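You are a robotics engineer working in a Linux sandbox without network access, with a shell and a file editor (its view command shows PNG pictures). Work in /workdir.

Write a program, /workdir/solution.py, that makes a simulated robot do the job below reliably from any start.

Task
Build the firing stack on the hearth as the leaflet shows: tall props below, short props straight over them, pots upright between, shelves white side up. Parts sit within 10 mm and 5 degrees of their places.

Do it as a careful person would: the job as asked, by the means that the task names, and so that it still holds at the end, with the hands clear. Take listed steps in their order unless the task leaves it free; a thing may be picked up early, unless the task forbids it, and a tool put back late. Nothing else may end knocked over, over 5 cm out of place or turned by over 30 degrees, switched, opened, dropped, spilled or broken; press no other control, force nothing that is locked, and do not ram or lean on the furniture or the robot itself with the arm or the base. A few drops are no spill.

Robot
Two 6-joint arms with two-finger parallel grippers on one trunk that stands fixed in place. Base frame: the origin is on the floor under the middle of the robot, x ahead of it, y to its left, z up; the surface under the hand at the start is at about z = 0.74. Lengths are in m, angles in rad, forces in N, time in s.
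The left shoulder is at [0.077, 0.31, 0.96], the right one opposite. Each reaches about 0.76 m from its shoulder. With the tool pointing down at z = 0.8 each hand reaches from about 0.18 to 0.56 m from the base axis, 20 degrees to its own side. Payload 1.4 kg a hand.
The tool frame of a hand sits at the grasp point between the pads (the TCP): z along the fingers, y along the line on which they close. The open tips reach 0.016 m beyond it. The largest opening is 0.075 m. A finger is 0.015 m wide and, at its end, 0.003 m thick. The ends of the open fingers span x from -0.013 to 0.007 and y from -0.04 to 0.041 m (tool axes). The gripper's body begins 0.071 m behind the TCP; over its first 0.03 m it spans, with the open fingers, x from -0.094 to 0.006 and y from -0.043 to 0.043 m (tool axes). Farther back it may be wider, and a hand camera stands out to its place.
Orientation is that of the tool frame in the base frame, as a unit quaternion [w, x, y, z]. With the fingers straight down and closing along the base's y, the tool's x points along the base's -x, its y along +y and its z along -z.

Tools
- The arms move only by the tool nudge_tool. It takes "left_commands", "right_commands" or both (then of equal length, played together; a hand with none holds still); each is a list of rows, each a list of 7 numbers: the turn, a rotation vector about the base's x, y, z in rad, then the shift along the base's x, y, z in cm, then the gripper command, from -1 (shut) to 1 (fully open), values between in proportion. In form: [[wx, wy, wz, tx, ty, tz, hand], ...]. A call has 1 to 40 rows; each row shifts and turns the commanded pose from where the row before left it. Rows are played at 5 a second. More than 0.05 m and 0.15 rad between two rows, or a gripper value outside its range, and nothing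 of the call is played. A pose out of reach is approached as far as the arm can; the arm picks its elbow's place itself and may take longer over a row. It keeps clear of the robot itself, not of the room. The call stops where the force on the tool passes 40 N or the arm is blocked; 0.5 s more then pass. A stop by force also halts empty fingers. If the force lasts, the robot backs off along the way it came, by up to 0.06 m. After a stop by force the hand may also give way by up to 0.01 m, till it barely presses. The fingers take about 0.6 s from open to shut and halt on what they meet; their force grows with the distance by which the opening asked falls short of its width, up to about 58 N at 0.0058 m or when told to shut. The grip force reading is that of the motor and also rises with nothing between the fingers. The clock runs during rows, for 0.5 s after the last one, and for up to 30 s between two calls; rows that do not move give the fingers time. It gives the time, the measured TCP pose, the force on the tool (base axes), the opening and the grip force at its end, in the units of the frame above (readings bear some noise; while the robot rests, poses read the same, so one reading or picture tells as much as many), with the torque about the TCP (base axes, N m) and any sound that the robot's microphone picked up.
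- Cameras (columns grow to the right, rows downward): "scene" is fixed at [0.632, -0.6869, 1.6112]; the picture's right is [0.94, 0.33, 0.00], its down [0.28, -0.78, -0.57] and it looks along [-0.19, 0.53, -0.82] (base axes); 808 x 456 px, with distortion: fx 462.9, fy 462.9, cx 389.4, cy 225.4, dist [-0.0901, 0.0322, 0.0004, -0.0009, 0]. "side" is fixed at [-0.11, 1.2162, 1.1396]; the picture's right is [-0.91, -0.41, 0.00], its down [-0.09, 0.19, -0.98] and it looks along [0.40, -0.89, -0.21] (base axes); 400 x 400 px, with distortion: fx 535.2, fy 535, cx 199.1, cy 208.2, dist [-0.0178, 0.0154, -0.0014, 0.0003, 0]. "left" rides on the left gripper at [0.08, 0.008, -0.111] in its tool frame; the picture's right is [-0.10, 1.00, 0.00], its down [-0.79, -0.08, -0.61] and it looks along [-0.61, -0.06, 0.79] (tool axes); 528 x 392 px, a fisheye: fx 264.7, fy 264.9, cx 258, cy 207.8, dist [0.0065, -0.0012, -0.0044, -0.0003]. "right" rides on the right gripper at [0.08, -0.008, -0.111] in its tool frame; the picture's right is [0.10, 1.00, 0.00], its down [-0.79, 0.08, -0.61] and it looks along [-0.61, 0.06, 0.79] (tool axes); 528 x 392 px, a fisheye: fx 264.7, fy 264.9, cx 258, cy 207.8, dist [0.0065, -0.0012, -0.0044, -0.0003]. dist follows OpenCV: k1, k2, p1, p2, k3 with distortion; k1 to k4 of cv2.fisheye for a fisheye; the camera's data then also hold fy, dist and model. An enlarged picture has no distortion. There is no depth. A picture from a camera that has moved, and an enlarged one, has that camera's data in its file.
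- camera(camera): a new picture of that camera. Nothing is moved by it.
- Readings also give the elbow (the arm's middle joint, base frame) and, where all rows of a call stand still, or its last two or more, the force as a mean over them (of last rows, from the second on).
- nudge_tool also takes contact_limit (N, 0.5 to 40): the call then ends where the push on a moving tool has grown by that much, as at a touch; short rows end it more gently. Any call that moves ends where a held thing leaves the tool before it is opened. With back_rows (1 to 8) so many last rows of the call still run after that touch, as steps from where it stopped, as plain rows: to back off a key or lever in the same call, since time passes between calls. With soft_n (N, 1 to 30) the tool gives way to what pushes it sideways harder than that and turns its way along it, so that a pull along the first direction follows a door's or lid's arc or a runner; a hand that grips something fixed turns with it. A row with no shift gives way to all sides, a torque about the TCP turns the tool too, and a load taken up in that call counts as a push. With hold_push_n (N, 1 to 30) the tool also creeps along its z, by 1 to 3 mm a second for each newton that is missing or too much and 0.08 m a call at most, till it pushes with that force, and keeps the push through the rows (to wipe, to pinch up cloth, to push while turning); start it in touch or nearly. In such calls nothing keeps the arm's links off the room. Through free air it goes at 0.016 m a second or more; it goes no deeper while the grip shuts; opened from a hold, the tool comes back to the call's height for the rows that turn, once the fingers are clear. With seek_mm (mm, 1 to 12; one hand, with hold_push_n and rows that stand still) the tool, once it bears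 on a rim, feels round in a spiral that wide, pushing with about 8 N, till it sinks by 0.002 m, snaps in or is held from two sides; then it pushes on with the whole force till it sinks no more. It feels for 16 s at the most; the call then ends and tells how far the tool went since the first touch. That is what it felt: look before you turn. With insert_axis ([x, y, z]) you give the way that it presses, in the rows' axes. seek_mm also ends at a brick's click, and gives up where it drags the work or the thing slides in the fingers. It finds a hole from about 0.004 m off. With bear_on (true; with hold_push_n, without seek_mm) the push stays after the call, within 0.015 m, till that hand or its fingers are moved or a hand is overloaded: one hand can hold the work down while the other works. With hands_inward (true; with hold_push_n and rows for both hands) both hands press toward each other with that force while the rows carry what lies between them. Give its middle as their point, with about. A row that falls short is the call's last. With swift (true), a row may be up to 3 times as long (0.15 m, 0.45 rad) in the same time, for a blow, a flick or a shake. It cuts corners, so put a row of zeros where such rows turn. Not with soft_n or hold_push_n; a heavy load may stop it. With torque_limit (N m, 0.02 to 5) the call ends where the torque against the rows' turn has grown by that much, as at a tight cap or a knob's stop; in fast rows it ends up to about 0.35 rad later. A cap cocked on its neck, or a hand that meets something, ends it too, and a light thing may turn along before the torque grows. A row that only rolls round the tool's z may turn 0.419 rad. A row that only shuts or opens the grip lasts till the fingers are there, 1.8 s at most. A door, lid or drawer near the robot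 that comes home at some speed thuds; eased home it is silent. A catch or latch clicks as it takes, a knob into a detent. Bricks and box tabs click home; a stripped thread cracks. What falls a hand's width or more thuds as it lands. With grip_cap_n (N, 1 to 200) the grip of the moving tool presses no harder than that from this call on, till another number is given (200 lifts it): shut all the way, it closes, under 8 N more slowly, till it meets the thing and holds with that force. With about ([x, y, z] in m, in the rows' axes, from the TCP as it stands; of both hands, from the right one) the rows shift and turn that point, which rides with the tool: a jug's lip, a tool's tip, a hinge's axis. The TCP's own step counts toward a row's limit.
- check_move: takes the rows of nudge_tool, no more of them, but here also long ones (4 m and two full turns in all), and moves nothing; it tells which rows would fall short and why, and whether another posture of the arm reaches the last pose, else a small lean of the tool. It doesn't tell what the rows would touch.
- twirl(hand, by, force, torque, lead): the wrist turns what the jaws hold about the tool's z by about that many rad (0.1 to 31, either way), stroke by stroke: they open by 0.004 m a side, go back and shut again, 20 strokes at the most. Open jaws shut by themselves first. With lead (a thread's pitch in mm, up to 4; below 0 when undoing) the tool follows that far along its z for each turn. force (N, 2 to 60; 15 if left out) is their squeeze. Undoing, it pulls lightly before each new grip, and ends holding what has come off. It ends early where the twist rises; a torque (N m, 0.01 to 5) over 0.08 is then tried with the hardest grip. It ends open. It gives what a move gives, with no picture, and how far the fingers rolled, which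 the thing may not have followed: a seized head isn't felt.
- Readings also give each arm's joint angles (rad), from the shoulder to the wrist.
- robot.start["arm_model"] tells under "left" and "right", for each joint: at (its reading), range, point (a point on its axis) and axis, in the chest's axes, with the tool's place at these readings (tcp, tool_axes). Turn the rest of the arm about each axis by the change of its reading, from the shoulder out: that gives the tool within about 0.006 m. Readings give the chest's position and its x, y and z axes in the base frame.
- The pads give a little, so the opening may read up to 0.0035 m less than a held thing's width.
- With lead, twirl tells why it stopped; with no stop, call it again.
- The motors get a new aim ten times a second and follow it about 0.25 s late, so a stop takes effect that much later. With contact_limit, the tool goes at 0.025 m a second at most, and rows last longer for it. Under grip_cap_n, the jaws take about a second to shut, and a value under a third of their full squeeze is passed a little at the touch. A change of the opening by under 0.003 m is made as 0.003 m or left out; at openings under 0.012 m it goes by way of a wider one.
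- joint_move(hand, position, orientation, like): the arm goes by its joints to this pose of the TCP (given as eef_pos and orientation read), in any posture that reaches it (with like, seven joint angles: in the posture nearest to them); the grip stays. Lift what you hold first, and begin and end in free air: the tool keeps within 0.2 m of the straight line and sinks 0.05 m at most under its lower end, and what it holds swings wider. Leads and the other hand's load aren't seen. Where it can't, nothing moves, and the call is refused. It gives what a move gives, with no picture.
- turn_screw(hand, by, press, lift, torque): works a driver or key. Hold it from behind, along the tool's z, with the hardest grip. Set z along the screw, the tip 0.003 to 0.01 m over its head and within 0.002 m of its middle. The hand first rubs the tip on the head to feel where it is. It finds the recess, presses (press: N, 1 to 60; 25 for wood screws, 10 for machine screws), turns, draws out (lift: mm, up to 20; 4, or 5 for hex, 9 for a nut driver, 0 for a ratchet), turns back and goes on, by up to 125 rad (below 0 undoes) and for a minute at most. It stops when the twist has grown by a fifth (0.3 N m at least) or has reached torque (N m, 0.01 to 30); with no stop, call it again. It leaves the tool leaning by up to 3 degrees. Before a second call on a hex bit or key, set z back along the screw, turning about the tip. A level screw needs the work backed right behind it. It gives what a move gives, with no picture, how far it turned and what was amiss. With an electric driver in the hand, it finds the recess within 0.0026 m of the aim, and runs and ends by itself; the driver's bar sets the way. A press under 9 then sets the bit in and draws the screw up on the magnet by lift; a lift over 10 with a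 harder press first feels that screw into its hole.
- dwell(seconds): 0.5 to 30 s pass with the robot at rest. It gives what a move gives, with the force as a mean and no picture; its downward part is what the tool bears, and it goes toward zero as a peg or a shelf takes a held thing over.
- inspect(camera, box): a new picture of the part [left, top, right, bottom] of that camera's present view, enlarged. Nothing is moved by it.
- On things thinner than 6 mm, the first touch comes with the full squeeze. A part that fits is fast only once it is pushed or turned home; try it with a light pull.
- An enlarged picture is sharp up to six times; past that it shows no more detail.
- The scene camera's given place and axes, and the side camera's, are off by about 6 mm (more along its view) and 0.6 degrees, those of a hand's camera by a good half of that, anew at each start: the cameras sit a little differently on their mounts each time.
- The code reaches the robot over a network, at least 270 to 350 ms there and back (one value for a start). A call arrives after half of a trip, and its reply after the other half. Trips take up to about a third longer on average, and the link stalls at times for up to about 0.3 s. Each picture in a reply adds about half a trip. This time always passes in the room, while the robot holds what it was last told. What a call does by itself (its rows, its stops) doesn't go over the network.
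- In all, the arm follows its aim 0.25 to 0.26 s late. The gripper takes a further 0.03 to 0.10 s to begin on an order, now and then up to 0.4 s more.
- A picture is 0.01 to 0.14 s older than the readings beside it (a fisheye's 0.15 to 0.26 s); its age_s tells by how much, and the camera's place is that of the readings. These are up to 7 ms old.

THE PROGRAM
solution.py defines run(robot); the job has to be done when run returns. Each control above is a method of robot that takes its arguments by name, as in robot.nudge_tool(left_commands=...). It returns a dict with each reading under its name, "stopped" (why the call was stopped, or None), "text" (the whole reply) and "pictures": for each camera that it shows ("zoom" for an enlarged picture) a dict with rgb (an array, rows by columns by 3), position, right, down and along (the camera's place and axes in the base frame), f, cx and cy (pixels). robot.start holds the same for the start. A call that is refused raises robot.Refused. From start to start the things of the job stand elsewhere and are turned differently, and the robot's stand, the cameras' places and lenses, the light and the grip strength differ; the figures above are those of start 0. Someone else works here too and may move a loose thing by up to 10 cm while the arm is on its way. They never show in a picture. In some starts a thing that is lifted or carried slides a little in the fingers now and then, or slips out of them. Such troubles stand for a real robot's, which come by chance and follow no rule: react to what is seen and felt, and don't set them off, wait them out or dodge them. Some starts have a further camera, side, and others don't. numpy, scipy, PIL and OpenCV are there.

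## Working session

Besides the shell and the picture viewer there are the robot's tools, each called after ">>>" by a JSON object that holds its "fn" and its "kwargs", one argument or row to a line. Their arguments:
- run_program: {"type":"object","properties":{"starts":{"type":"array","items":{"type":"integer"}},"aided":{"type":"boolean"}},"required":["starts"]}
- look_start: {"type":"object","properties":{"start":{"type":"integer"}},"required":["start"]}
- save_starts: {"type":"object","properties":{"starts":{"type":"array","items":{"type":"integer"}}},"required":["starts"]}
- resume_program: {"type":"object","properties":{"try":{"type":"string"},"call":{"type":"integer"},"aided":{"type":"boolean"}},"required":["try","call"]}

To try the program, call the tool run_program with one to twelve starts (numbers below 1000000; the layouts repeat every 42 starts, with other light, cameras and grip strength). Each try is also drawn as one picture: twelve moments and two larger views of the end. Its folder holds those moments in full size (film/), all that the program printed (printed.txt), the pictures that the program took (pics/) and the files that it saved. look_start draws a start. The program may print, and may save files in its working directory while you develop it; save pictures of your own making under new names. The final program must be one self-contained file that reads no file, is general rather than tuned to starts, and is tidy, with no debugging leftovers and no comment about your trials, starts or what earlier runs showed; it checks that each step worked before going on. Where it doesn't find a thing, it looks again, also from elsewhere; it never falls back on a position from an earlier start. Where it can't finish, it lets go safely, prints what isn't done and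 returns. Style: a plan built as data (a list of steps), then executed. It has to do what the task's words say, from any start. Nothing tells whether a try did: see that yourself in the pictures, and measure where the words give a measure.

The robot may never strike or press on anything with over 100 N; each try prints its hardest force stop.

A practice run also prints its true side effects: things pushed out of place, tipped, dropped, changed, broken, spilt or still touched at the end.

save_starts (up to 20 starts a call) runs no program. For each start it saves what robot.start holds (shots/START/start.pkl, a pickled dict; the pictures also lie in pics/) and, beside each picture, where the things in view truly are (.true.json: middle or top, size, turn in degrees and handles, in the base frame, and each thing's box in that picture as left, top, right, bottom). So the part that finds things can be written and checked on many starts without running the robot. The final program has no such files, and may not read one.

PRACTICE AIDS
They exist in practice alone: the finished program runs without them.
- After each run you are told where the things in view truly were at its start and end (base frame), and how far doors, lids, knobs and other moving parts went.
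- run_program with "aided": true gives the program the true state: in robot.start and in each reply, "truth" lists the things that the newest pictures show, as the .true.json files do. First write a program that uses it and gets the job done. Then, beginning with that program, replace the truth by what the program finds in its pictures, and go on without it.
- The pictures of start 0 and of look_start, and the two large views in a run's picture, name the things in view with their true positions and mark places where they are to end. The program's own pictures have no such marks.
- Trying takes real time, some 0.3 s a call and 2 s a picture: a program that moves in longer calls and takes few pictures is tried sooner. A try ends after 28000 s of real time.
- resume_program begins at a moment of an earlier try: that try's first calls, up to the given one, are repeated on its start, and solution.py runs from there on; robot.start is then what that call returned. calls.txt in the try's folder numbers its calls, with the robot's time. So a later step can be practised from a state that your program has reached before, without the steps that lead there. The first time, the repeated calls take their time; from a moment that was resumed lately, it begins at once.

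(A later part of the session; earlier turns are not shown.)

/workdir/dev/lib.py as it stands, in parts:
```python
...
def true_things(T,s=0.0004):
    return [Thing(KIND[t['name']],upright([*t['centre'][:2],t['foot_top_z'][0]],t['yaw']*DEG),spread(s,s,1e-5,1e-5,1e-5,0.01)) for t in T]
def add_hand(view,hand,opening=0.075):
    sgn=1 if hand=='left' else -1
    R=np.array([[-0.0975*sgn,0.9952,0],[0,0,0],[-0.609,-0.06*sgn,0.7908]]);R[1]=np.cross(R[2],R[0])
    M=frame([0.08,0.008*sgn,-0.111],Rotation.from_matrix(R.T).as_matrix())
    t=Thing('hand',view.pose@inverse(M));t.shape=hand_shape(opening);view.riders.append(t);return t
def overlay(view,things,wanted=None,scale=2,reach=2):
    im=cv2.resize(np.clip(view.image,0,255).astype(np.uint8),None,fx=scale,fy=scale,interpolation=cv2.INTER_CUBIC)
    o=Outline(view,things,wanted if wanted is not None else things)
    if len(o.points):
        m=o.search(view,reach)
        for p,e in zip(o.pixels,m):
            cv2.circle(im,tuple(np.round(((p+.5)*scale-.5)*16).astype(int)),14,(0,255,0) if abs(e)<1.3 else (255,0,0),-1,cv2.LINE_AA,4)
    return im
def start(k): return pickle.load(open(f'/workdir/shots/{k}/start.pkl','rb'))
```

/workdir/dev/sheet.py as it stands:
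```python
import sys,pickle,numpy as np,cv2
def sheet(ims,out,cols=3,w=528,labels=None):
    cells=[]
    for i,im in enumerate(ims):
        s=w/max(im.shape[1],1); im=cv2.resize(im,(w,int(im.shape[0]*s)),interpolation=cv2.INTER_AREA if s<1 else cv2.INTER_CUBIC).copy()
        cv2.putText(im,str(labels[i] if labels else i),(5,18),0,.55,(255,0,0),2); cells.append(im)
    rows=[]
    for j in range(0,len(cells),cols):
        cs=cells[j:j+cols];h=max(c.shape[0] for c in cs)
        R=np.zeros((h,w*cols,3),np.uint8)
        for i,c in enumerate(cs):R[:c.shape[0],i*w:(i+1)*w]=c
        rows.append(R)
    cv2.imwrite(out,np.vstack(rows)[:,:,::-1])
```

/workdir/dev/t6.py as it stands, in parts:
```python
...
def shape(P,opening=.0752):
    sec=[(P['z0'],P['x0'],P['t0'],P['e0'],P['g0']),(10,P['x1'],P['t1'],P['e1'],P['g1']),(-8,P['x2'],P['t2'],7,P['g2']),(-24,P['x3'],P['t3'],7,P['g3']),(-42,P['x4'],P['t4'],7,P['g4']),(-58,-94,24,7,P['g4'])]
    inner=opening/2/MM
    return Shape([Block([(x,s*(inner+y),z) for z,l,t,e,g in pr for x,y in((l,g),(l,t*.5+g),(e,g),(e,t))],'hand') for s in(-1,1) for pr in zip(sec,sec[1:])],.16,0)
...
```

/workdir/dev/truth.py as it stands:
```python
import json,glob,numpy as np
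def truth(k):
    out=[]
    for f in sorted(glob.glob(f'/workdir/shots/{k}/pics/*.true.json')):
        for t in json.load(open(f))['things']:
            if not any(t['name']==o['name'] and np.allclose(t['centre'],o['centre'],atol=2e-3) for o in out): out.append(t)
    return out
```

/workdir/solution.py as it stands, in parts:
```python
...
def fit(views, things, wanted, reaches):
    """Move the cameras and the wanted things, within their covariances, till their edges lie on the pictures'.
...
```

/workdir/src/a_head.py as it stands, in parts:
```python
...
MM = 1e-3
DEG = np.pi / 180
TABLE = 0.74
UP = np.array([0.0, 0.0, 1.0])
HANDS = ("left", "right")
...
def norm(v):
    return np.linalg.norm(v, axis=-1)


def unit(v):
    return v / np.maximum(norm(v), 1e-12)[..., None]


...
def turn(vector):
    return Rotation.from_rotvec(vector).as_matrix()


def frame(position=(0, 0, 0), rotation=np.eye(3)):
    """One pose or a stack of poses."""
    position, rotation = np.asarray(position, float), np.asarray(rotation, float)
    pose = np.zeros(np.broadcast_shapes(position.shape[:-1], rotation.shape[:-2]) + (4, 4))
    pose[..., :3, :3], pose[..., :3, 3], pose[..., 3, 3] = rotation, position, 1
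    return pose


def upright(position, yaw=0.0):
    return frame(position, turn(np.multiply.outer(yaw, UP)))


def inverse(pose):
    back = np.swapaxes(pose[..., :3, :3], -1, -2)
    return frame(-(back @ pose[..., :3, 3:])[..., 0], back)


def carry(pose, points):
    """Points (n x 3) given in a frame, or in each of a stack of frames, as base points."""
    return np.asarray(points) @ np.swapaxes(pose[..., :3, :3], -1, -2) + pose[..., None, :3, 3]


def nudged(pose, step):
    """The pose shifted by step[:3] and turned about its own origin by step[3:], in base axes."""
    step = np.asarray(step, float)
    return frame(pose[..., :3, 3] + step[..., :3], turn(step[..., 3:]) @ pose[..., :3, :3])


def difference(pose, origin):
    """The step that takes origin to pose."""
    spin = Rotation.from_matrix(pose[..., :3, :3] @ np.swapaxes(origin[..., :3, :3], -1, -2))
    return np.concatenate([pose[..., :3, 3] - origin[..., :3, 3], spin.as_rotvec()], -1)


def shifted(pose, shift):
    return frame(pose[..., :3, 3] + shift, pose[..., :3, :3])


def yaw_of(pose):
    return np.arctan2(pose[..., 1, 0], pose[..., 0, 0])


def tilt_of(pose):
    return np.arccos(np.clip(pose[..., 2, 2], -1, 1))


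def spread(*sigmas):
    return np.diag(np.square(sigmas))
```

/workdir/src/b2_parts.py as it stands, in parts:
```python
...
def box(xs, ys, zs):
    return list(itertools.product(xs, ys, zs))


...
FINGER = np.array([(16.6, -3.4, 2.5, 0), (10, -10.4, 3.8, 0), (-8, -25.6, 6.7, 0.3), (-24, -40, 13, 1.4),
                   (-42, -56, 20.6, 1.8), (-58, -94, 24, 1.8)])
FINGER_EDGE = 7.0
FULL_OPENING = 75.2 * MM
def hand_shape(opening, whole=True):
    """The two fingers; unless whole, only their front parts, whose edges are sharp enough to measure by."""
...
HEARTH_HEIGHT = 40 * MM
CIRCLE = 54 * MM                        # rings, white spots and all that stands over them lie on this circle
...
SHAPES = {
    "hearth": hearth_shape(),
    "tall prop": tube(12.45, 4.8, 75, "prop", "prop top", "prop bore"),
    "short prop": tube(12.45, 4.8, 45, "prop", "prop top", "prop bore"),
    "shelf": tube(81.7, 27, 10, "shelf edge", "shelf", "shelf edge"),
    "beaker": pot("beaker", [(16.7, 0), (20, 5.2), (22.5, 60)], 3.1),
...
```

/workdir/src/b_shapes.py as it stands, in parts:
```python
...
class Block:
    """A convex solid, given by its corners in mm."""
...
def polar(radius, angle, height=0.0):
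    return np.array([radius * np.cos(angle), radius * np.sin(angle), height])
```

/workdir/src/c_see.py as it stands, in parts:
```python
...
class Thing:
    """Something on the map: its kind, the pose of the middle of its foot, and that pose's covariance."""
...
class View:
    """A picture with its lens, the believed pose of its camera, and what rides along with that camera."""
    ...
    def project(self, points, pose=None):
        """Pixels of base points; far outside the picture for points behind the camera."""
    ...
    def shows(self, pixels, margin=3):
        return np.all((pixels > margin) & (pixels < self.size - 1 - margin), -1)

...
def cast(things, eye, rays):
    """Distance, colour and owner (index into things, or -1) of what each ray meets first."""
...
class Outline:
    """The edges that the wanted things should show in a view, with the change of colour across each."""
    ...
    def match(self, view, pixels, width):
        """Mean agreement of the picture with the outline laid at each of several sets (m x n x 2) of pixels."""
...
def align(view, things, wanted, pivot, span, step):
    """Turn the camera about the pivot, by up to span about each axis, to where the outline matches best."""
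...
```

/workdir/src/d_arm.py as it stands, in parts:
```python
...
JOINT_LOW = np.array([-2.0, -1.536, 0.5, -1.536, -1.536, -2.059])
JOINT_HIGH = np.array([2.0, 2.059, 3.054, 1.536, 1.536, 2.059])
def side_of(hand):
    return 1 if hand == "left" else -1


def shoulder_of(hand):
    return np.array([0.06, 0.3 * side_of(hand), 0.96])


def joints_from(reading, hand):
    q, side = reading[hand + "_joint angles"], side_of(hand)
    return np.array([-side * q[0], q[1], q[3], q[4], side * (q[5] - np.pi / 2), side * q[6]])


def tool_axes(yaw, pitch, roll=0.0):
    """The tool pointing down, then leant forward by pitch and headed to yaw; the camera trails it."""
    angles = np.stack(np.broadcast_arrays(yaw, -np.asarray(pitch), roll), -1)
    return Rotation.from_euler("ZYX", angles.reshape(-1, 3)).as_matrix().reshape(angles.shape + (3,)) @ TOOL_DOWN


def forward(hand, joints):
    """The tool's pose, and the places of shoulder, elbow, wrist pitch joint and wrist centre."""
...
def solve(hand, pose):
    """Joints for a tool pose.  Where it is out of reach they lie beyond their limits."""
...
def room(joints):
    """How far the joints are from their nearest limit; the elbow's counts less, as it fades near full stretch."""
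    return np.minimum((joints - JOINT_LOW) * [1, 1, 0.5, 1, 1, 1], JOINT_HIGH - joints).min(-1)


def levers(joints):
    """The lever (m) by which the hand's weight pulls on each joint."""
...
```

```bash
cd /workdir && cat > src/e_motion.py <<'E'


# ------------------------------------------------------------------------------------------ moving

class Trouble(Exception):
    """Something did not work this time; the step may be tried again."""


# What the readings leave out: joint offsets, give under load (rad per m of lever), the arm's stand, its camera's seat.
ERROR_MEAN = np.r_[np.zeros(6), (0, 0.03, 0, 0.06, 0.14, 0), np.zeros(12)]
ERROR_SPREAD = np.r_[np.array([0.7, 0.7, 0.7, 3.5, 2.5, 3.5]) * DEG, (0, 0.01, 0.02, 0.03, 0.06, 0),
                     (0.02, 0.02, 0.015), np.array([0.5, 0.8, 2.0]) * DEG, (0.003, 0.004, 0.006), [0.4 * DEG] * 3]
ERROR_DRIFT = np.r_[(0.002, 0.001, 0.001, 0.002, 0.002, 0.003), np.zeros(18)]
CAMERA_NOISE = spread(*[0.3 * MM] * 3, *[0.05 * DEG] * 3)


class Arm:
    """One arm: where its fingers truly are, as learnt from its camera, and the calls that move them."""

    def __init__(self, robot, hand):
        self.robot, self.hand = robot, hand
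        self.read(robot.start)
        self.opening, self.held, self.in_hand = FULL_OPENING, None, None
        read_pose = forward(hand, self.joints)[0]
        self.bracket = self.mount = inverse(read_pose) @ View(robot.start["pictures"][hand]).given
        self.errors, self.doubt = ERROR_MEAN, spread(*ERROR_SPREAD)
        self.learn(read_pose, spread(*[8 * MM] * 3, 1, 1, 1), inverse(self.bracket))

    def read(self, reply):
        self.joints, self.width = joints_from(reply, self.hand), reply[self.hand + "_width"]
        self.stopped = reply.get("stopped")
        return reply

    def camera_at(self, joints, errors):
        offsets, give, stand, seat = np.split(errors, 4, -1)
        flange = forward(self.hand, joints + offsets + give * levers(joints))[0]
        return nudged(np.eye(4), stand) @ flange @ self.bracket @ nudged(np.eye(4), seat)

    def tool_at(self, joints):
        return self.camera_at(joints, self.errors) @ inverse(self.mount)

    @property
    def tool(self):
        return self.tool_at(self.joints)

    def joints_for(self, pose):
        """The joint readings at which the tool is truly at this pose."""
        offsets, give, stand, seat = np.split(self.errors, 4)
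        back = self.mount @ inverse(self.bracket @ nudged(np.eye(4), seat))
        bent = solve(self.hand, inverse(nudged(np.eye(4), stand)) @ pose @ back)
        joints = bent - offsets - give * levers(bent - offsets - give * levers(bent - offsets))
        joints[..., 2] = np.minimum(joints[..., 2], bent[..., 2])if False else joints[..., 2]
        return joints

    def linear(self, errors, ahead=np.eye(4)):
        """The camera's pose under these errors, and how it changes with each of them."""
        poses = self.camera_at(self.joints, errors + 1e-6 * np.eye(25, 24, -1)) @ ahead
        return poses[0], difference(poses[1:], poses[0]).T / 1e-6

    def learn(self, pose, cov, ahead=np.eye(4)):
        """Kalman update of the errors from a measured pose of the camera, or of a frame ahead of it."""
        errors = self.errors
        for _ in range(3):
            expected, slope = self.linear(errors, ahead)
            gain = self.doubt @ slope.T @ np.linalg.inv(slope @ self.doubt @ slope.T + cov + CAMERA_NOISE)
            errors = self.errors + gain @ (difference(pose, expected) + slope @ (errors - self.errors))
        self.errors, self.doubt = errors, self.doubt - gain @ slope @ self.doubt

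    def view(self):
        """A new picture, with the camera where the arm's model expects it."""
        view = View(self.read(self.robot.camera(camera=self.hand))["pictures"][self.hand])
        self.doubt = self.doubt + spread(*ERROR_DRIFT)
        view.pose, slope = self.linear(self.errors)
        view.cov = 4 * (slope @ self.doubt @ slope.T + CAMERA_NOISE)
        view.riders = [Thing("hand", self.tool, shape=hand_shape(self.width))]
        return view

    def play(self, steps, **options):
        """Play steps of the tool, then rest a moment.  True unless the robot stopped the move."""
        grip = -1.0 if self.held else 2 * self.opening / FULL_OPENING - 1
        rows = [[*step[3:], *step[:3] * 100, grip] for step in np.vstack([steps, np.zeros(6)])]
        for first in range(0, len(rows), 40):
            commands = {self.hand + "_commands": np.array(rows[first:first + 40]).tolist()}
            self.read(self.robot.nudge_tool(**commands, **options))
            if self.stopped:
                return False
        return True

    def follow(self, *legs, stride=0.045, **options):
        """Follow legs, each a run of joint readings, easing in and out of each."""
        stride, spin = (min(stride, 0.03), 0.11) if self.held else (stride, 0.14)
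        marks = [self.joints[None]]
        for leg in legs:
            leg = np.vstack([marks[-1][-1], leg])
            poses = forward(self.hand, leg)[0]
            steps = difference(poses[1:], poses[:-1])
            effort = np.r_[0, np.cumsum(np.maximum(norm(steps[:, :3]) / stride, norm(steps[:, 3:]) / spin))]
            time = np.linspace(0, 1, int(1.6 * effort[-1]) + 2)[1:]
            marks.append(np.column_stack([np.interp(effort[-1] * time ** 2 * (3 - 2 * time), effort, q) for q in leg.T]))
        poses = forward(self.hand, np.vstack(marks))[0]
        return self.play(difference(poses[1:], poses[:-1]), **options)

    def glide(self, goal, stride=0.02, **options):
        """Move the tool straight to a pose."""
        way = np.linspace(0, 1, 9)[1:, None] * difference(goal, self.tool)
        joints = self.joints_for(nudged(self.tool, way))
        if room(joints[-1]) < -0.02:
            raise Trouble("the arm does not reach there")
        return self.follow(joints, stride=stride, **options)

    def settle(self, goal, across, upright_within=2.5 * MM):
        """Work off what the joints' friction leaves, till the tool is that near to the goal."""
        for _ in range(6):
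            miss = difference(goal, self.tool)
            if norm(miss[:2]) < across and abs(miss[2]) < upright_within and norm(miss[3:]) < 1.2 * DEG:
                break
            self.glide(nudged(self.tool, 0.8 * miss))

    def open(self, opening):
        self.opening, self.held = min(opening, FULL_OPENING), None
        self.play(np.zeros((1, 6)))

    def shut(self, part, force):
        self.held = part
        self.play(np.zeros((3, 6)), grip_cap_n=force)
E
sed -i '/if False else/d' src/e_motion.py
python3 - <<'E'
p='/workdir/src/e_motion.py';s=open(p).read()
s=s.replace('''        joints = bent - offsets - give * levers(bent - offsets - give * levers(bent - offsets))
        return joints
''','''        return bent - offsets - give * levers(bent - offsets - give * levers(bent - offsets))
''')
open(p,'w').write(s)
E
cat > src/f_map.py <<'E'


# ----------------------------------------------------------------------------------------- the map

BENCH_FRONT, BENCH_BACK, BENCH_SIDE = -0.20, 0.22, 0.64     # where parts may stand, from the hearth's middle
BATTEN = 14 * MM                                            # a loose shelf lies on a batten this high
STOCK = {"shelf": 2, "tall prop": 3, "short prop": 3, "beaker": 3, "bowl": 3, "vase": 1, "cone pack": 1}


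def standing(shift, yaw=0.1):
    """The covariance of a thing that stands flat at a known height."""
    return spread(shift, shift, 0, 0, 0, yaw)


def lattice(xs, ys, step):
    x, y = np.meshgrid(np.arange(xs[0], xs[1] + 1e-9, step), np.arange(ys[0], ys[1] + 1e-9, step))
    return np.c_[x.ravel(), y.ravel(), 0 * x.ravel()]


def stances(kind):
    """The poses, over the origin, in which a kind may stand on the bench."""
    yaws = {"cone pack": range(0, 360, 15), "hearth": range(-60, 60, 10), "leaflet": range(-21, 22, 3)}.get(kind, [0])
    return upright([0, 0, TABLE + BATTEN * (kind == "shelf")], np.array(yaws) * DEG)


def scan(view, kind, stance, spots, step):
    """How well the picture shows that kind, in that stance, at each of the spots."""
    scores = np.zeros(len(spots))
    tiles = np.unique(np.floor(spots[:, :2] / 0.1), axis=0, return_inverse=True)[1].ravel()
    for tile in range(tiles.max(initial=-1) + 1):
        inside = np.flatnonzero(tiles == tile)
        middle = spots[inside].mean(0)
        probe = Thing(kind, shifted(stance, middle))
        outline = Outline(view, [probe], [probe], spacing=np.clip(250 * probe.shape.bound, 7, 14))
        if len(outline.points) >= 10:
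            pixels = view.project(outline.points + (spots[inside] - middle)[:, None])
            width = 0.55 * step * view.focal[0] / norm(probe.middle - view.pose[:3, 3])
            scores[inside] = outline.match(view, pixels, width)
    return scores


def sightings(view, kind, poses, spots, step, count):
    """The best few separate guesses at where a thing of that kind is, over the given poses and spots."""
    scores = np.array([scan(view, kind, pose, spots, step) for pose in poses])
    guesses = []
    while len(guesses) < count and scores.max(initial=0) > 0.2:
        stance, spot = np.unravel_index(scores.argmax(), scores.shape)
        guesses.append(Thing(kind, shifted(poses[stance], spots[spot]), standing(1.5 * step, 0.15)))
        scores[:, norm(spots - spots[spot]) < SHAPES[kind].radius] = 0
    return guesses


def tally(support, things):
    """Expected and found edge points of some things, over all the views of a fit."""
    return np.sum([(0, 0)] + [counts for (_, thing), counts in support.items() if thing in things], 0)


def borne_out(support, things, share=0.55, least=14):
    expected, found = tally(support, things)
    return found >= max(least, share * expected)


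class Bench:
    """The map of the hearth, the leaflet and the parts, kept up to date from pictures."""

    def __init__(self):
        self.things, self.hearth = [], None

    def of_kind(self, kind):
        return [thing for thing in self.things if thing.kind == kind]

    def in_sight(self, view):
        return [thing for thing in self.things if thing.kind != "leaflet"
                and norm(thing.middle - view.pose[:3, 3]) < 0.55 and view.shows(view.project([thing.middle]), -60)[0]]

    def register(self, view, arm):
        """Fit the view, and the things that it shows, to each other, and let the arm learn from it."""
        wanted, prior = self.in_sight(view), view.pose
        riders = [rider for rider in view.riders if rider.cov is not FIXED]
        before = {thing: thing.pose for thing in wanted + view.riders}
        doubt = np.sqrt(np.diag(view.cov)[3:].max())
        for span in (0, 3 * DEG) if doubt < 1.5 * DEG else (min(2 * doubt, 10 * DEG),):
            if span:
                align(view, self.things, wanted, arm.tool[:3, 3], span, span / 8)
            support, covs = fit([view], self.things, wanted + riders, [9, 6, 3, 2, 2] if span else [6, 3, 2])
            if borne_out(support, wanted, 0.45, 40):
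                arm.learn(view.pose, covs[view])
                break
            view.pose = prior
            for thing, pose in before.items():
                thing.pose = pose
        else:
            support = {}
        for thing in wanted:
            if borne_out(support, [thing]):
                thing.cov = covs[thing] + (thing.cov > 0) * standing(0.3 * MM, 0.3 * DEG)
            else:
                thing.pose = before[thing]
        view.cov = FIXED
        return support

    def find_hearth(self, view, arm):
        """Search a view of a still uncorrected camera for the hearth, trying it at several tilts."""
        prior, pivot, tries = view.pose, arm.tool[:3, 3], []
        spots = lattice((0.3, 0.7), (-0.22, 0.22), 0.01)
        for spin in itertools.product((0, -4 * DEG, 4 * DEG), (0, -4 * DEG, 4 * DEG), [0]):
            view.pose = frame(pivot, turn(spin)) @ frame(-pivot) @ prior
            for guess in sightings(view, "hearth", [upright([0, 0, TABLE])], spots, 0.01, 1):
                fit([view], [guess], [guess], [10, 7, 4])
                near = guess.position * [1, 1, 0] + lattice((-0.002, 0.002), (-0.002, 0.002), 0.002)
                for hearth in sightings(view, "hearth", stances("hearth"), near, 0.004, 1):
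                    hearth.cov = standing(0.02, 1 * DEG)
                    support, _ = fit([view], [hearth], [hearth], [6, 4, 2, 2])
                    if borne_out(support, [hearth], 0.6, 120):
                        tries.append((tally(support, [hearth])[1], hearth, view.pose))
        if tries:
            _, self.hearth, view.pose = max(tries, key=lambda entry: entry[0])
            self.hearth.cov = FIXED
            self.things.append(self.hearth)

    def free_spots(self, view, kind, step, near=None, within=0.14):
        """Spots on the bench that the view shows and where no known thing stands."""
        spots = lattice((BENCH_FRONT, BENCH_BACK), (-BENCH_SIDE, BENCH_SIDE), step) + self.hearth.position * [1, 1, 0]
        if near is not None:
            spots = spots[norm(spots[:, :2] - near[:2]) < within]
        eye, middles = view.pose[:3, 3], spots + (TABLE + SHAPES[kind].height / 2) * UP
        keep = view.shows(view.project(middles), 12) & (norm(middles - eye) < 0.5)
        for thing in self.things:
            if thing.kind != "leaflet":
                keep &= norm(middles[:, :2] - thing.middle[:2]) > 0.8 * (thing.shape.radius + SHAPES[kind].radius)
        spots, middles = spots[keep], middles[keep]
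        return spots[cast(self.things + view.riders, eye, unit(middles - eye))[0] > norm(middles - eye)]

    def discover(self, views, kinds, near=None):
        """Add to the map the things of these kinds that the first view shows and that all the views bear out."""
        guesses = []
        for kind in kinds:
            step = {"shelf": 8 * MM, "cone pack": 5 * MM}.get(kind, 4 * MM)
            spots = self.free_spots(views[0], kind, step, near)
            for guess in sightings(views[0], kind, stances(kind), spots, step, STOCK[kind] + 2):
                fit(views[:1], self.things + [guess], [guess], [4, 2])
                guess.cov = standing(3 * MM)
                support, covs = fit(views, self.things + [guess], [guess], [3, 2, 2])
                guess.cov = covs[guess] + standing(1 * MM, 1 * DEG)
                expected, found = tally(support, [guess])
                if borne_out(support, [guess], 0.6, 25):
                    guesses.append((found - 2 * (expected - found), guess))
        added = []
        for _, guess in sorted(guesses, key=lambda entry: -entry[0]):
            if all(norm(guess.middle[:2] - thing.middle[:2]) > 0.8 * (guess.shape.radius + thing.shape.radius)
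                   for thing in added):
                added.append(guess)
        self.things += added
        return added
E
python3 - <<'E'
p='/workdir/dev/lib.py';s=open(p).read()
s=s.replace("t=Thing('hand',view.pose@inverse(M));t.shape=hand_shape(opening);","t=Thing('hand',view.pose@inverse(M),shape=hand_shape(opening));")
s+='''
class Replay:
    def __init__(s,k): s.start=start(k);s.next=None
    def camera(s,camera): return s.next
'''
open(p,'w').write(s)
E
cat > dev/t12.py <<'E'
from lib import *
H=np.load('hearths.npy')
for k in (0,9,10):
    log=pickle.load(open(f'../runs/008_start{k}/log.pkl','rb'));R=Replay(k);B=Bench();T=true_things(truth(k))
    for h in HANDS:
        A=Arm(R,h);D=[e for e in log if e[0]==h];views=[]
        for i,e in enumerate(D[:8]):
            R.next={**e[2],'pictures':{h:e[3]}};v=A.view();t0=time.time();p0=v.pose
            if B.hearth is None:
                B.find_hearth(v,A);print('hearth',B.hearth and (B.hearth.position-[H[k,1],H[k,2],TABLE],yaw_of(B.hearth.pose)/DEG),time.time()-t0)
                if B.hearth is None: continue
            s=B.register(v,A);t1=time.time()
            if not s: print('no reg');continue
            views.insert(0,v);new=B.discover(views,[kd for kd in STOCK if len(B.of_kind(kd))<STOCK[kd]])
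            G=upright([H[k,1],H[k,2],TABLE])@inverse(B.hearth.pose)
            def err(t):
                o=min(T,key=lambda o:norm(o.position-(G@t.pose)[:3,3]));return f"{t.kind}{'' if o.kind==t.kind else '!!'+o.kind} {norm(o.position-(G@t.pose)[:3,3])*1e3:.1f}"
            print(k,h,i,tally(s,B.things),(difference(v.pose,p0)*[1e3,1e3,1e3,57,57,57]).round(1),'%.1f %.1f'%(t1-t0,time.time()-t1),[err(t) for t in new])
    print(len(B.things),[err(t) for t in B.things[1:]])
E
cd dev && python3 t12.py
```

```text
hearth (array([0.0041, 0.0187, 0.    ]), np.float64(-0.08707220961392031)) 5.63105845451355
0 left 0 [524 451] [-3.  19.9  8.4 -1.2 -2.7  1.3] 6.1 3.3 ['tall prop 0.9', 'short prop 0.5', 'short prop!!beaker 38.6', 'beaker 4.0']
0 left 1 [414 304] [ 3.9  5.6 -2.9  0.6 -0.7  0. ] 0.1 5.8 ['bowl 2.8', 'shelf 0.9', 'bowl 4.0', 'short prop 0.9', 'cone pack 3.2', 'tall prop 2.4']
0 left 2 [782 630] [-1.7  1.4  0.3  0.2  0.1 -0.1] 0.2 1.0 ['shelf 0.3']
0 left 3 [938 762] [-0.3 -0.8  0.7  0.  -0.1 -0.1] 0.2 1.0 []
0 left 4 [949 771] [ 0.2  0.5 -0.   0.1 -0.   0.2] 0.2 1.4 []
0 left 5 [397 346] [ 1.2  2.   0.2 -0.4  0.1  0.1] 0.1 0.8 []
0 left 6 [635 541] [-3.7  0.3 -1.5 -0.1 -0.2  0. ] 0.1 0.9 []
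0 left 7 [455 393] [-1.9 -0.9  0.3 -0.1 -0.1 -0.4] 0.1 0.9 ['beaker 2.8', 'beaker 4.2']
0 right 0 [879 767] [12.5 18.8 -5.7 -0.7  2.9 -0.1] 0.9 0.5 ['bowl 2.6']
0 right 1 [883 703] [ 1.4 -3.4 -3.  -0.4  0.6 -0.5] 0.5 0.5 []
0 right 2 [616 528] [ 1.6 -1.2  0.5  0.4  0.2  0.3] 0.3 0.5 []
0 right 3 [602 512] [ 0.9 -1.2 -0.2  0.1  0.1 -0.2] 0.3 0.6 []
0 right 4 [604 520] [-0.  -0.6  0.1  0.1 -0.  -0.1] 0.3 0.5 []
0 right 5 [950 796] [ 0.6 -0.8  0.7 -0.3 -0.1  0.1] 0.1 0.4 []
0 right 6 [360 301] [-0.5 -0.4 -0.4 -0.   0.   0.4] 0.0 0.5 ['vase 2.1']
0 right 7 [424 359] [-1.1  3.4  0.5  0.2  0.2  0.1] 0.1 0.2 []
16 ['tall prop 0.6', 'short prop 0.4', 'short prop!!beaker 39.2', 'beaker 0.4', 'bowl 1.9', 'shelf 0.2', 'bowl 2.8', 'short prop 0.1', 'cone pack 2.3', 'tall prop 1.6', 'shelf 0.6', 'beaker 0.9', 'beaker 1.8', 'bowl 1.8', 'vase 2.0']
hearth (array([-0.0004, -0.0042,  0.    ]), np.float64(-0.14539737533432506)) 4.090455055236816
9 left 0 [438 380] [-10.5   1.2   4.8  -2.8  -4.4   0.9] 4.5 7.0 ['shelf 0.5', 'short prop 1.7', 'tall prop 1.6', 'tall prop 0.8', 'short prop!!tall prop 57.0', 'short prop!!tall prop 26.6']
9 left 1 [258 179] [ 3.1 -2.4  6.4  0.4 -0.1 -0.5] 0.4 10.7 ['tall prop 1.8', 'bowl 3.0', 'bowl 4.8', 'cone pack 4.6']
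9 left 2 [803 655] [-1.4  0.6 -1.1  0.   0.4  0.2] 0.4 0.5 []
9 left 3 [792 627] [-0.1 -1.5  0.9  0.1 -0.1 -0.2] 0.3 0.6 []
9 left 4 [785 612] [ 0.4  0.6 -0.   0.1  0.1  0.2] 0.3 0.6 []
9 left 5 [383 315] [ 1.   0.4  2.   0.1 -0.  -0.5] 0.1 0.6 []
9 left 6 [831 670] [ 0.6  0.7 -0.7 -0.2 -0.1  0.3] 0.6 0.8 []
9 left 7 [729 608] [-1.4 -0.5 -0.2  0.  -0.1 -0.2] 0.4 2.4 ['shelf 1.4']
9 right 0 [956 780] [-0.6  3.5  3.1 -0.8 -2.3  0.3] 1.7 0.9 []
9 right 1 [740 542] [-0.6 -1.  -0.8  0.2  0.4 -0. ] 1.0 0.6 []
9 right 2 [677 524] [ 2.7 -1.  -1.  -0.2  0.2  0.2] 0.1 0.4 ['beaker 0.3']
9 right 3 [772 596] [ 0.9 -0.8  0.3 -0.1  0.1 -0.2] 0.5 0.5 []
9 right 4 [768 592] [ 0.1 -0.4  0.1  0.   0.1 -0. ] 0.5 0.5 []
9 right 5 [1159  960] [-0.4 -0.4  1.1 -0.  -0.1  0.1] 0.6 0.9 ['beaker 1.5']
9 right 6 [776 682] [-0.6 -0.7 -0.4 -0.1 -0.1 -0.1] 0.1 0.8 ['vase 1.1']
9 right 7 [430 376] [ 0.5  2.   0.6  0.1 -0.2  0.3] 0.2 0.3 []
15 ['shelf 0.4', 'short prop 0.6', 'tall prop 0.6', 'tall prop 0.3', 'short prop!!tall prop 58.5', 'short prop!!tall prop 25.8', 'tall prop 1.3', 'bowl 1.3', 'bowl 0.9', 'cone pack 1.6', 'shelf 0.7', 'beaker 0.5', 'beaker 2.5', 'vase 1.3']
hearth (array([0.0084, 0.0005, 0.    ]), np.float64(-0.03994552773901739)) 5.412111520767212
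10 left 0 [553 482] [-4.8  6.5 -0.  -2.5  7.2  4.5] 5.8 4.8 ['short prop 0.3', 'short prop 0.3', 'shelf 0.9']
10 left 1 [398 362] [ 6.9 -1.3  0.4  0.1 -0.6  0.1] 0.4 6.0 ['tall prop 0.3', 'bowl 1.7', 'short prop 0.9', 'tall prop 1.2', 'shelf 1.7']
10 left 2 [785 681] [ 2.6  1.9 -1.9  0.7  0.  -0.1] 0.2 3.6 ['tall prop 0.8']
10 left 3 [843 717] [-0.3 -1.7  0.4  0.1  0.2 -0.2] 0.9 3.1 []
10 left 4 [842 702] [ 0.3 -0.2  0.1  0.1  0.   0.1] 0.5 3.4 []
10 left 5 [425 336] [ 0.7  3.5  0.1 -0.4  0.1 -0. ] 0.1 3.5 []
10 left 6 [848 757] [-0.5  1.5 -0.  -0.1 -0.   0.2] 0.5 5.7 ['beaker 3.6']
10 left 7 [926 804] [-1.6 -1.7  0.9 -0.2 -0.1 -0.3] 0.6 7.8 []
10 right 0 [741 633] [-8.2  4.3  7.2  0.8 -3.1 -2.2] 0.7 3.0 ['beaker 1.3']
10 right 1 [634 582] [ 4.5 -2.3  2.8 -0.2 -0.  -0.1] 0.3 2.8 []
10 right 2 [238 180] [ 3.5  2.2  0.1 -0.6  0.1  0.4] 0.0 3.6 ['bowl 0.3']
10 right 3 [462 364] [-0.2 -1.5 -0.2  0.2  0.   0.1] 0.4 2.9 []
10 right 4 [464 366] [ 0.3 -0.5 -0.1  0.1 -0.2 -0. ] 0.1 2.5 []
10 right 5 [1005  852] [-1.2 -0.  -0.1  0.   0.1 -0.2] 0.2 3.7 []
10 right 6 [662 541] [-0.4 -1.3 -0.5  0.   0.   0.1] 0.2 3.2 []
10 right 7 [559 516] [ 1.2  1.4  1.   0.  -0.3  0.4] 0.1 2.4 []
13 ['short prop 0.3', 'short prop 0.6', 'shelf 0.8', 'tall prop 0.8', 'bowl 1.5', 'short prop 0.7', 'tall prop 1.4', 'shelf 2.2', 'tall prop 1.4', 'beaker 2.3', 'beaker 0.6', 'bowl 0.2']
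```

```bash
cd /workdir/dev && cat > t13.py <<'E'
from lib import *
H=np.load('hearths.npy');ims=[]
for k in (0,9):
    log=pickle.load(open(f'../runs/008_start{k}/log.pkl','rb'));R=Replay(k);B=Bench();T=true_things(truth(k));h='left'
    A=Arm(R,h);e=[e for e in log if e[0]==h][0]
    R.next={**e[2],'pictures':{h:e[3]}};v=A.view();B.find_hearth(v,A);B.register(v,A);new=B.discover([v],['short prop','tall prop','beaker'])
    s,_=fit([v],B.things,new,[2]);print([(t.kind,(t.position-B.hearth.position).round(3),s[v,t]) for t in new])
    ims.append(overlay(v,B.things,new))
sheet(ims,'../pics/a.png',cols=2,w=800)
E
python3 t13.py
```

```text
[('tall prop', array([-0.11 ,  0.055, -0.   ]), (63, 54)), ('short prop', array([-0.086, -0.112, -0.   ]), (31, 30)), ('short prop', array([-0.138,  0.02 ,  0.   ]), (0, 0)), ('beaker', array([-0.139, -0.022, -0.   ]), (52, 39))]
[('short prop', array([-0.15 ,  0.169, -0.   ]), (54, 46)), ('tall prop', array([-0.136,  0.108, -0.   ]), (54, 47)), ('tall prop', array([-0.137,  0.043, -0.   ]), (45, 42)), ('short prop', array([-0.15 , -0.013,  0.   ]), (0, 0)), ('short prop', array([-0.153,  0.064,  0.   ]), (0, 0))]
```

View /workdir/pics/a.png

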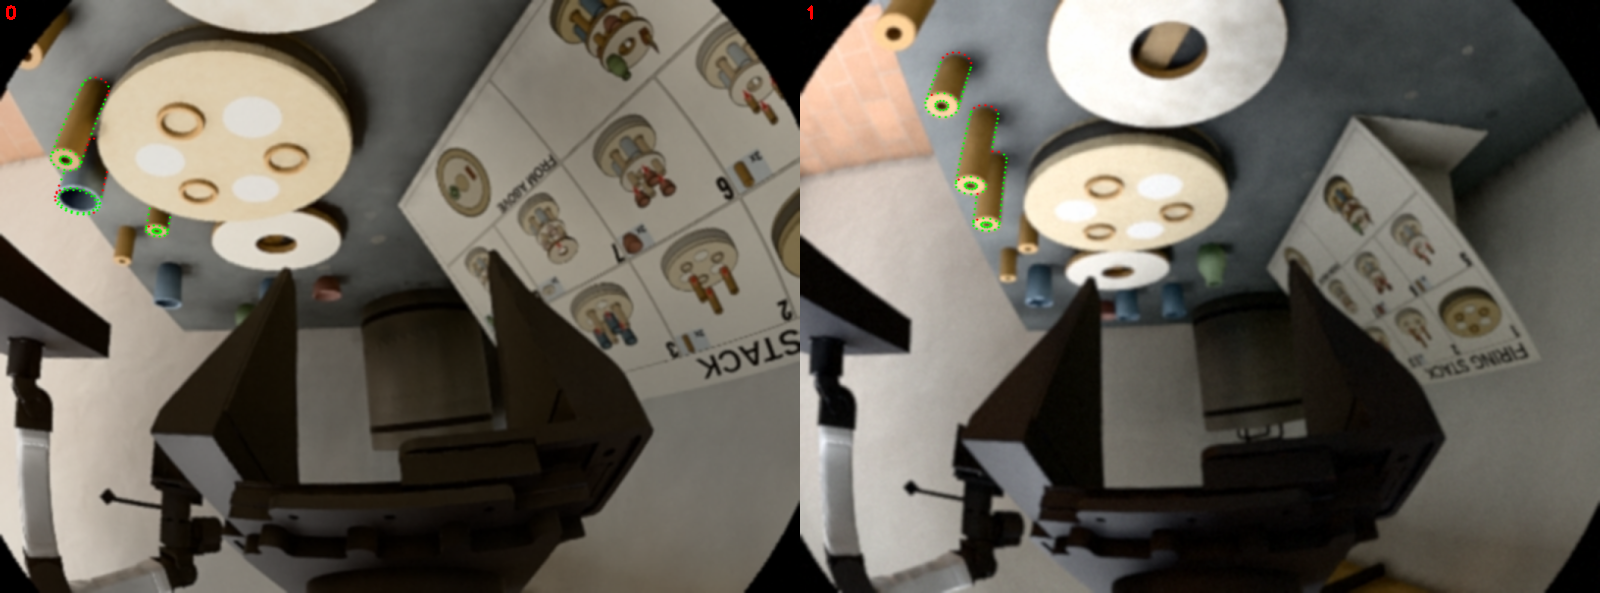

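```bash
cd /workdir && python3 - <<'E'
p='src/f_map.py';s=open(p).read()
a=s.index("        added = []\n")
s=s[:a]+'''        added = []
        for _, guess in sorted(guesses, key=lambda entry: -entry[0]):
            if all(norm(guess.middle[:2] - thing.middle[:2]) > 0.8 * (guess.shape.radius + thing.shape.radius)
                   for thing in added) and borne_out(fit(views, self.things + [guess], [guess], [2])[0], [guess], 0.6, 25):
                added.append(guess)
                self.things.append(guess)
        return added

    def find_leaflet(self, view):
        spots = lattice((0.14, 0.32), (-0.2, 0.2), 0.012) + self.hearth.position * [1, 1, 0]
        for guess in sightings(view, "leaflet", stances("leaflet"), spots, 0.012, 1):
            if borne_out(fit([view], self.things + [guess], [guess], [9, 5, 3])[0], [guess], 0.4, 30):
                guess.cov = FIXED
                self.things.append(guess)

    def adjust(self, views):
        """Fit all the views and things together, and drop the things that they do not bear out."""
        parts = [thing for thing in self.things if thing.kind in STOCK]
        for part in parts:
            part.cov = standing(part.kind, 3 * MM)
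        for view in views:
            view.cov = spread(*[3 * MM] * 3, *[0.5 * DEG] * 3)
        support, covs = fit(views, self.things, parts + [self.hearth], [3, 2, 2])
        for view in views:
            view.cov = FIXED
        for part in parts:
            part.cov = covs[part] + standing(part.kind, 0.7 * MM, 1 * DEG)
        parts.sort(key=lambda part: -tally(support, [part]) @ (-2, 3))
        for i, part in enumerate(parts):
            if not borne_out(support, [part], 0.5, 25) or sum(p.kind == part.kind for p in parts[:i]) >= STOCK[part.kind]:
                self.things.remove(part)

    def lacking(self):
        return [kind for kind, count in STOCK.items() if len(self.of_kind(kind)) < count]
'''
s=s.replace('''def standing(shift, yaw=0.1):
    """The covariance of a thing that stands flat at a known height."""
    return spread(shift, shift, 0, 0, 0, yaw)
''','''def is_round(kind):
    return kind not in ("cone pack", "hearth", "leaflet")


def standing(kind, shift, yaw=0.15):
    """The covariance of a thing that stands flat at a known height."""
    return spread(shift, shift, 0, 0, 0, 0 if is_round(kind) else yaw)
''')
s=s.replace("standing(1.5 * step, 0.15)","standing(kind, 1.5 * step)").replace("standing(0.02, 1 * DEG)","standing(\"hearth\", 0.02, 1 * DEG)")
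s=s.replace("(thing.cov > 0) * standing(0.3 * MM, 0.3 * DEG)","standing(thing.kind, 0.3 * MM, 0.3 * DEG)").replace("            if borne_out(support, [thing]):","            if borne_out(support, [thing]) and thing is not self.hearth:")
s=s.replace("standing(3 * MM)","standing(kind, 3 * MM)").replace("standing(1 * MM, 1 * DEG)","standing(kind, 1 * MM, 1 * DEG)")
open(p,'w').write(s)
E
cat > src/g_plan.py <<'E'


# ---------------------------------------------------------------------------------------- planning

KILN = (0.36, -0.53, 0.15, 1.12)        # from the hearth's middle: x, y; then its radius and top
ROBOT_PLATE = Block(box((-100, 165), (-440, 440), (0, 855)), "hand")
LIFT = 0.10                             # a grasp must leave reach to go this far straight up


def hand_spheres(opening):
    """Spheres (centre in the tool frame, radius) that cover the hand: the fingers' faces, then all the rest."""
    inner, fingers = opening / 2 / MM, []
    for z in (16.6, 12, 7, 2, -3, -9, -15, -22, -30, -39, -48, -58):
        least, thick = (np.interp(-z, -FINGER[:, 0], FINGER[:, column]) for column in (1, 2))
        for part in np.linspace(0, 1, 2 + int((FINGER_EDGE - least) / (8 if z > -25 else 16))):
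            x = FINGER_EDGE + part * (least - FINGER_EDGE)
            for y in [thick * (1 - 0.3 * part) + 0.5] + [0] * (part in (0, 1)):
                fingers += [(x, side * (inner + y), z, 0) for side in (-1, 1)]
    wide = max(43, inner + 24) - 15
    body = [(x, y, -73, 22) for x in (-79, -56, -32, -9) for y in (-wide, 0, wide)]
    body += [(-44, 0, -105, 36), (-44, 0, -135, 36), (-44, 0, -166, 55), (88, 0, -121, 30)]
    body += [(x, 0, -126, 16) for x in (0, 20, 40, 60)]
    return np.array(fingers) * MM, np.array(body) * MM


def load_spheres(arm):
    """Points on both ends of the part in the hand, in the tool frame."""
    if not arm.held:
        return np.zeros((0, 4))
    shape = arm.held.shape
    points = [polar(r, a, z) for z in (0, shape.height) for r in np.arange(shape.radius, 0, -0.03)
              for a in np.linspace(0, 2 * np.pi, 8 + int(r / 0.004), endpoint=False)]
    return np.c_[carry(arm.in_hand, points), np.zeros(len(points))]


class Obstacles:
    """All that one arm has to keep clear of, as columns (x, y, radius, top) and convex blocks."""

    def __init__(self, bench, arm, other, but=None):
        self.arm = arm
        self.columns = [(*shoulder_of(hand)[:2], 0.055, 1.0) for hand in HANDS] + [(-0.03, 0, 0.04, 2.0)]
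        self.columns += [(*place[:2], 0.1, place[2] + 0.1) for place in forward(other.hand, other.joints)[1][1:]]
        self.blocks = [(np.eye(4), ROBOT_PLATE)]
        if bench.hearth:
            self.columns.append((*(bench.hearth.position[:2] + KILN[:2]), *KILN[2:]))
        for thing in bench.things:
            if thing.kind == "leaflet":
                self.blocks.append((inverse(thing.pose), LEAFLET_SPACE))
            elif thing is not but:
                axis = carry(thing.pose, np.outer((0, 0.5, 1), UP) * thing.shape.height)
                top = axis[:, 2].max() + thing.shape.radius * np.sin(tilt_of(thing.pose))
                spots = axis if norm(axis[2, :2] - axis[0, :2]) > 4 * MM else axis[1:2]
                self.columns += [(*spot[:2], thing.shape.radius, top) for spot in spots]

    def gap(self, joints, opening, floor=TABLE, finger_floor=0.0):
        """The least distance from the arm to anything, for each set of joints.

        Finger points below finger_floor count as being at that height: they are meant to go that low.
        """
        fingers, body = hand_spheres(opening)
        spheres = np.vstack([fingers, body, load_spheres(self.arm)])
        points = carry(self.arm.tool_at(joints), spheres[:, :3])
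        points[:, :len(fingers), 2] = np.maximum(points[:, :len(fingers), 2], finger_floor)
        _, elbow, wrist, _ = np.moveaxis(forward(self.arm.hand, joints)[1], 1, 0)
        points = np.hstack([points] + [(wrist + part * (elbow - wrist))[:, None] for part in (0, 0.25, 0.5)])
        radii = np.r_[spheres[:, 3], 0.055, 0.045, 0.045]
        gaps = points[..., 2] - floor
        low, high = points.min((0, 1), initial=9), points.max((0, 1), initial=-9)
        for x, y, radius, top in self.columns:
            if norm(np.clip((x, y), low[:2], high[:2]) - (x, y)) < radius + 0.08 and top > low[2] - 0.08:
                aside, above = np.hypot(points[..., 0] - x, points[..., 1] - y) - radius, points[..., 2] - top
                gaps = np.minimum(gaps, np.hypot(np.maximum(aside, 0), np.maximum(above, 0))
                                  + np.minimum(np.maximum(aside, above), 0))
        for into, block in self.blocks:
            gaps = np.minimum(gaps, (carry(into, points) @ block.normals.T + block.offsets).max(-1))
        return (gaps - radii).min(-1, initial=1)

    def strain(self, poses, opening, foot):
        """How awkward each tool pose is for taking or leaving a part that stands at that height; inf if unfit."""
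        flat = poses.reshape(-1, 4, 4)
        joints = self.arm.joints_for(flat)
        slack = np.minimum(room(joints), 0.04 + room(self.arm.joints_for(shifted(flat, LIFT * UP))))
        fit_, cost = slack > 0.04, np.full(len(flat), np.inf)
        gap = self.gap(joints[fit_], opening, finger_floor=foot + 0.02)
        cost[fit_] = (np.where(gap > 2 * MM, (6 * MM / np.maximum(gap, MM)) ** 2, np.inf) + (0.08 / slack[fit_]) ** 2
                      + joints[fit_] ** 2 @ (0.05, 0, 0, 0, 0.3, 0.1))
        return cost.reshape(poses.shape[:-2])

    def route(self, goal, opening):
        """Legs that go straight up, across, and straight down till just clear above the goal pose."""
        arm, heights = self.arm, np.outer(np.arange(0, 0.3, 0.01), UP)
        ups, downs = (arm.joints_for(shifted(pose, heights)) for pose in (arm.tool, goal))
        ups[0] = arm.joints
        ups = ups[:1 + np.argmin(np.r_[room(ups[1:]) > -0.01, False])]
        downs = downs[:np.argmin(np.r_[room(downs) > 0, False])]
        way = np.linspace(0, 1, 28)[:, None]
        bends = [np.array([0, -up, fold, up - fold - lean, 0, 0])
                 for up in (0, 0.12, 0.25, 0.45) for fold in (0, -0.25, 0.3) for lean in (0, 0.3)]
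        for margin, floor in ((25 * MM, TABLE + 0.07), (20 * MM, TABLE), (12 * MM, TABLE), (5 * MM, TABLE)):
            starts, ends = (np.flatnonzero(self.gap(leg, opening, floor) > margin) for leg in (ups, downs))
            options = sorted(itertools.product(starts[:12:3], ends[:12:3], bends),
                             key=lambda option: 0.04 * (option[0] + option[1]) + 1.5 * norm(option[2]))
            for i, j, bend in options:
                across = ups[i] + way * (downs[j] - ups[i]) + np.sin(np.pi * way) * bend
                across = np.clip(across, JOINT_LOW, JOINT_HIGH)
                if self.gap(across, opening, floor).min() > 0.8 * margin:
                    return [leg for leg in (ups[:i + 1], across, downs[ends[0]:j + 1][::-1]) if len(leg) > 1]
        raise Trouble("no free way for the arm")


LEAFLET_SPACE = Block([(x, y, z) for y in (-235, 235) for x, z in ((-4, 0), (154, 255), (250, 0))], "paper")


@dataclass
class Grasp:
    pose: np.ndarray        # of the tool, in the part's frame
    width: float
    cost: float

    @property
    def opening(self):
        return min(self.width + 13 * MM, FULL_OPENING)


# For each kind (mm): the heights of the finger tips over its foot, and the ways across it (yaw, offset, width).
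ACROSS = {
    "tall prop": ((32, 46), [(0, 0, 24.9)]),
    "short prop": ((14, 24), [(0, 0, 24.9)]),
    "beaker": ((35, 43), [(0, 0, 45)]),
    "bowl": ((9, 16), [(0, 0, 48)]),
    "vase": ((6,), [(0, 0, 46)]),
    "cone pack": ((2.5,), [(0, 0, 20), (180, 0, 20), (90, 0, 44), (270, 0, 44)]),
    "shelf": ((1.5,), [(0, 53.5, 56), (0, -53.5, 56)]),
}


def grasps(kind):
    """Ways to hold an upright part.  A shelf is held across its ring, with one finger in the hole."""
    tips, ways = ACROSS[kind]
    pad = np.array([1, 0, 11] if tips[0] < 5 else [-3, 0, 4]) * MM
    corners = np.array([(FINGER_EDGE, 0, FINGER[0, 0]), (FINGER[0, 1], 0, FINGER[0, 0])]) * MM
    for tip, (yaw, offset, width), pitch in itertools.product(tips, ways, range(0, 61, 10)):
        axes = tool_axes(yaw * DEG, pitch * DEG)
        position = np.array([0, offset * MM, 0]) - axes @ pad
        position[2] = tip * MM - (corners @ axes[2]).min()
        yield Grasp(frame(position, axes), width * MM, ((pitch - 15) / 35) ** 2 + 0.4 * tips.index(tip))


def turnings(kind, pose):
    """The poses in which a part looks the same as in this one."""
    return pose @ upright((0, 0, 0), np.arange(0, 360, 10 if is_round(kind) else 360) * DEG)


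@dataclass
class Transfer:
    arm: Arm
    part: Thing
    grasp: Grasp
    start: np.ndarray       # poses of the part, turned to suit the grasp
    end: np.ndarray
    cost: float


def easiest(obstacles, kind, pose):
    """For each grasp of a kind, the cost and the turning of the easiest way to use it at this pose."""
    poses = turnings(kind, pose)
    for grasp in grasps(kind):
        costs = obstacles.strain(poses @ grasp.pose, grasp.opening, pose[2, 3])
        yield grasp, costs.min(), poses[costs.argmin()]


def best_transfer(bench, arms, part, start, end):
    options = []
    for arm, other in (arms, arms[::-1]):
        obstacles = Obstacles(bench, arm, other, but=part)
        for (grasp, take, first), (_, leave, last) in zip(*(easiest(obstacles, part.kind, p) for p in (start, end))):
            options.append(Transfer(arm, part, grasp, first, last, grasp.cost + take + leave))
    return min(options, key=lambda option: option.cost)
E
cat > src/h_job.py <<'E'


# ------------------------------------------------------------------------------------------ the job

@dataclass
class Place:
    """A place in the stack: the kind that goes there, its bearing on the circle, and the height of its foot."""
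    kind: str
    bearing: float | None   # degrees from the ring at the back; None for the middle
    level: float            # above the hearth's top

    def pose(self, hearth):
        spot = polar(0 if self.bearing is None else CIRCLE, (self.bearing or 0) * DEG, HEARTH_HEIGHT + self.level)
        return hearth.pose @ frame(spot)


def firing_stack():
    """The leaflet's places in its order; within a layer, those at the back come first."""
    places, level = [], 0.0
    for prop, ware in (("tall prop", "beaker"), ("short prop", "bowl")):
        places += [Place(prop, bearing, level) for bearing in (0, 120, 240)]
        places += [Place(ware, bearing, level) for bearing in (60, 300, 180)]
        level += SHAPES[prop].height
        places.append(Place("shelf", None, level))
        level += SHAPES["shelf"].height
    return places + [Place("cone pack", 90, level), Place("vase", 270, level)]
E
cat > dev/t14.py <<'E'
from lib import *
H=np.load('hearths.npy')
def setup(k):
    R=Replay(k);B=Bench();B.hearth=Thing('hearth',upright([H[k,1],H[k,2],TABLE]));B.things=[B.hearth]+true_things(truth(k))
    B.things.append(Thing('leaflet',upright([H[k,1]+.22,H[k,2],TABLE])))
    arms=[Arm(R,h) for h in HANDS]
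    for a in arms:a.joints=np.array([.9*side_of(a.hand),0,1.7,1.2,0,0])
    return B,arms
if __name__=='__main__':
  for k in map(int,sys.argv[1:]):
    B,arms=setup(k);done=[];out=[];t0=time.time()
    for pl in firing_stack():
        goal=pl.pose(B.hearth);c=[p for p in B.of_kind(pl.kind) if p not in done]
        if not c: out.append('-');continue
        m=min((best_transfer(B,arms,p,p.pose,goal) for p in c),key=lambda m:m.cost)
        O=Obstacles(B,m.arm,arms[m.arm is arms[0]],m.part)
        g=[O.gap(m.arm.joints_for(p@m.grasp.pose)[None],m.grasp.opening,finger_floor=p[2,3]+.02)[0]*1e3 for p in (m.start,m.end)]
        out.append(f"{pl.kind[:2]}{m.arm.hand[0].upper()} {m.cost:.1f} p{180-tilt_of(m.grasp.pose)/DEG:.0f} g{g[0]:.0f}/{g[1]:.0f}")
        m.part.pose=goal;done.append(m.part)
    print(k,'%.0fs'%(time.time()-t0),' | '.join(out))
E
cd dev && python3 t14.py 0 8 10
```

```text
0 5s taL 0.5 p30 g21/27 | taL 0.3 p10 g26/27 | taL 0.8 p20 g12/41 | beR 1.1 p40 g33/14 | beR 0.4 p20 g29/14 | beR 0.7 p10 g11/12 | shL 0.2 p20 g34/30 | shL 0.7 p30 g20/20 | shL 0.5 p20 g20/20 | shR 0.6 p30 g12/20 | boL 0.5 p20 g20/16 | boR 0.5 p20 g20/16 | boL 0.5 p20 g20/16 | shR 0.4 p30 g34/31 | coL 1.1 p40 g20/20 | vaR 0.5 p30 g20/20
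8 4s taR 0.4 p20 g17/27 | taL 0.3 p10 g32/27 | taR 0.9 p10 g9/27 | beL 0.5 p20 g21/14 | beR 0.3 p20 g35/14 | beR 0.8 p20 g13/14 | shR 0.1 p20 g34/31 | shR 0.5 p20 g15/20 | shL 0.5 p30 g19/20 | shR 0.4 p10 g20/20 | boL 0.4 p20 g20/16 | boR 0.3 p20 g20/16 | boL 0.5 p20 g20/16 | shL 0.4 p30 g34/28 | coL 0.7 p30 g20/20 | vaR 0.4 p20 g20/20
10 3s taL 1.3 p50 g28/23 | taL 0.4 p30 g32/27 | taL 0.7 p40 g22/27 | beR 5.3 p60 g12/5 | beR 1.8 p50 g31/8 | beR 1.6 p50 g31/11 | shL 0.8 p40 g34/26 | shL 2.0 p50 g10/17 | shL 0.8 p40 g20/20 | shL 1.5 p40 g12/20 | boL 2.0 p50 g12/14 | boR 2.9 p50 g12/8 | boL 1.4 p40 g20/9 | shR 2.9 p50 g12/29 | coL inf p0 g20/20 | vaL inf p0 g-31/2
```

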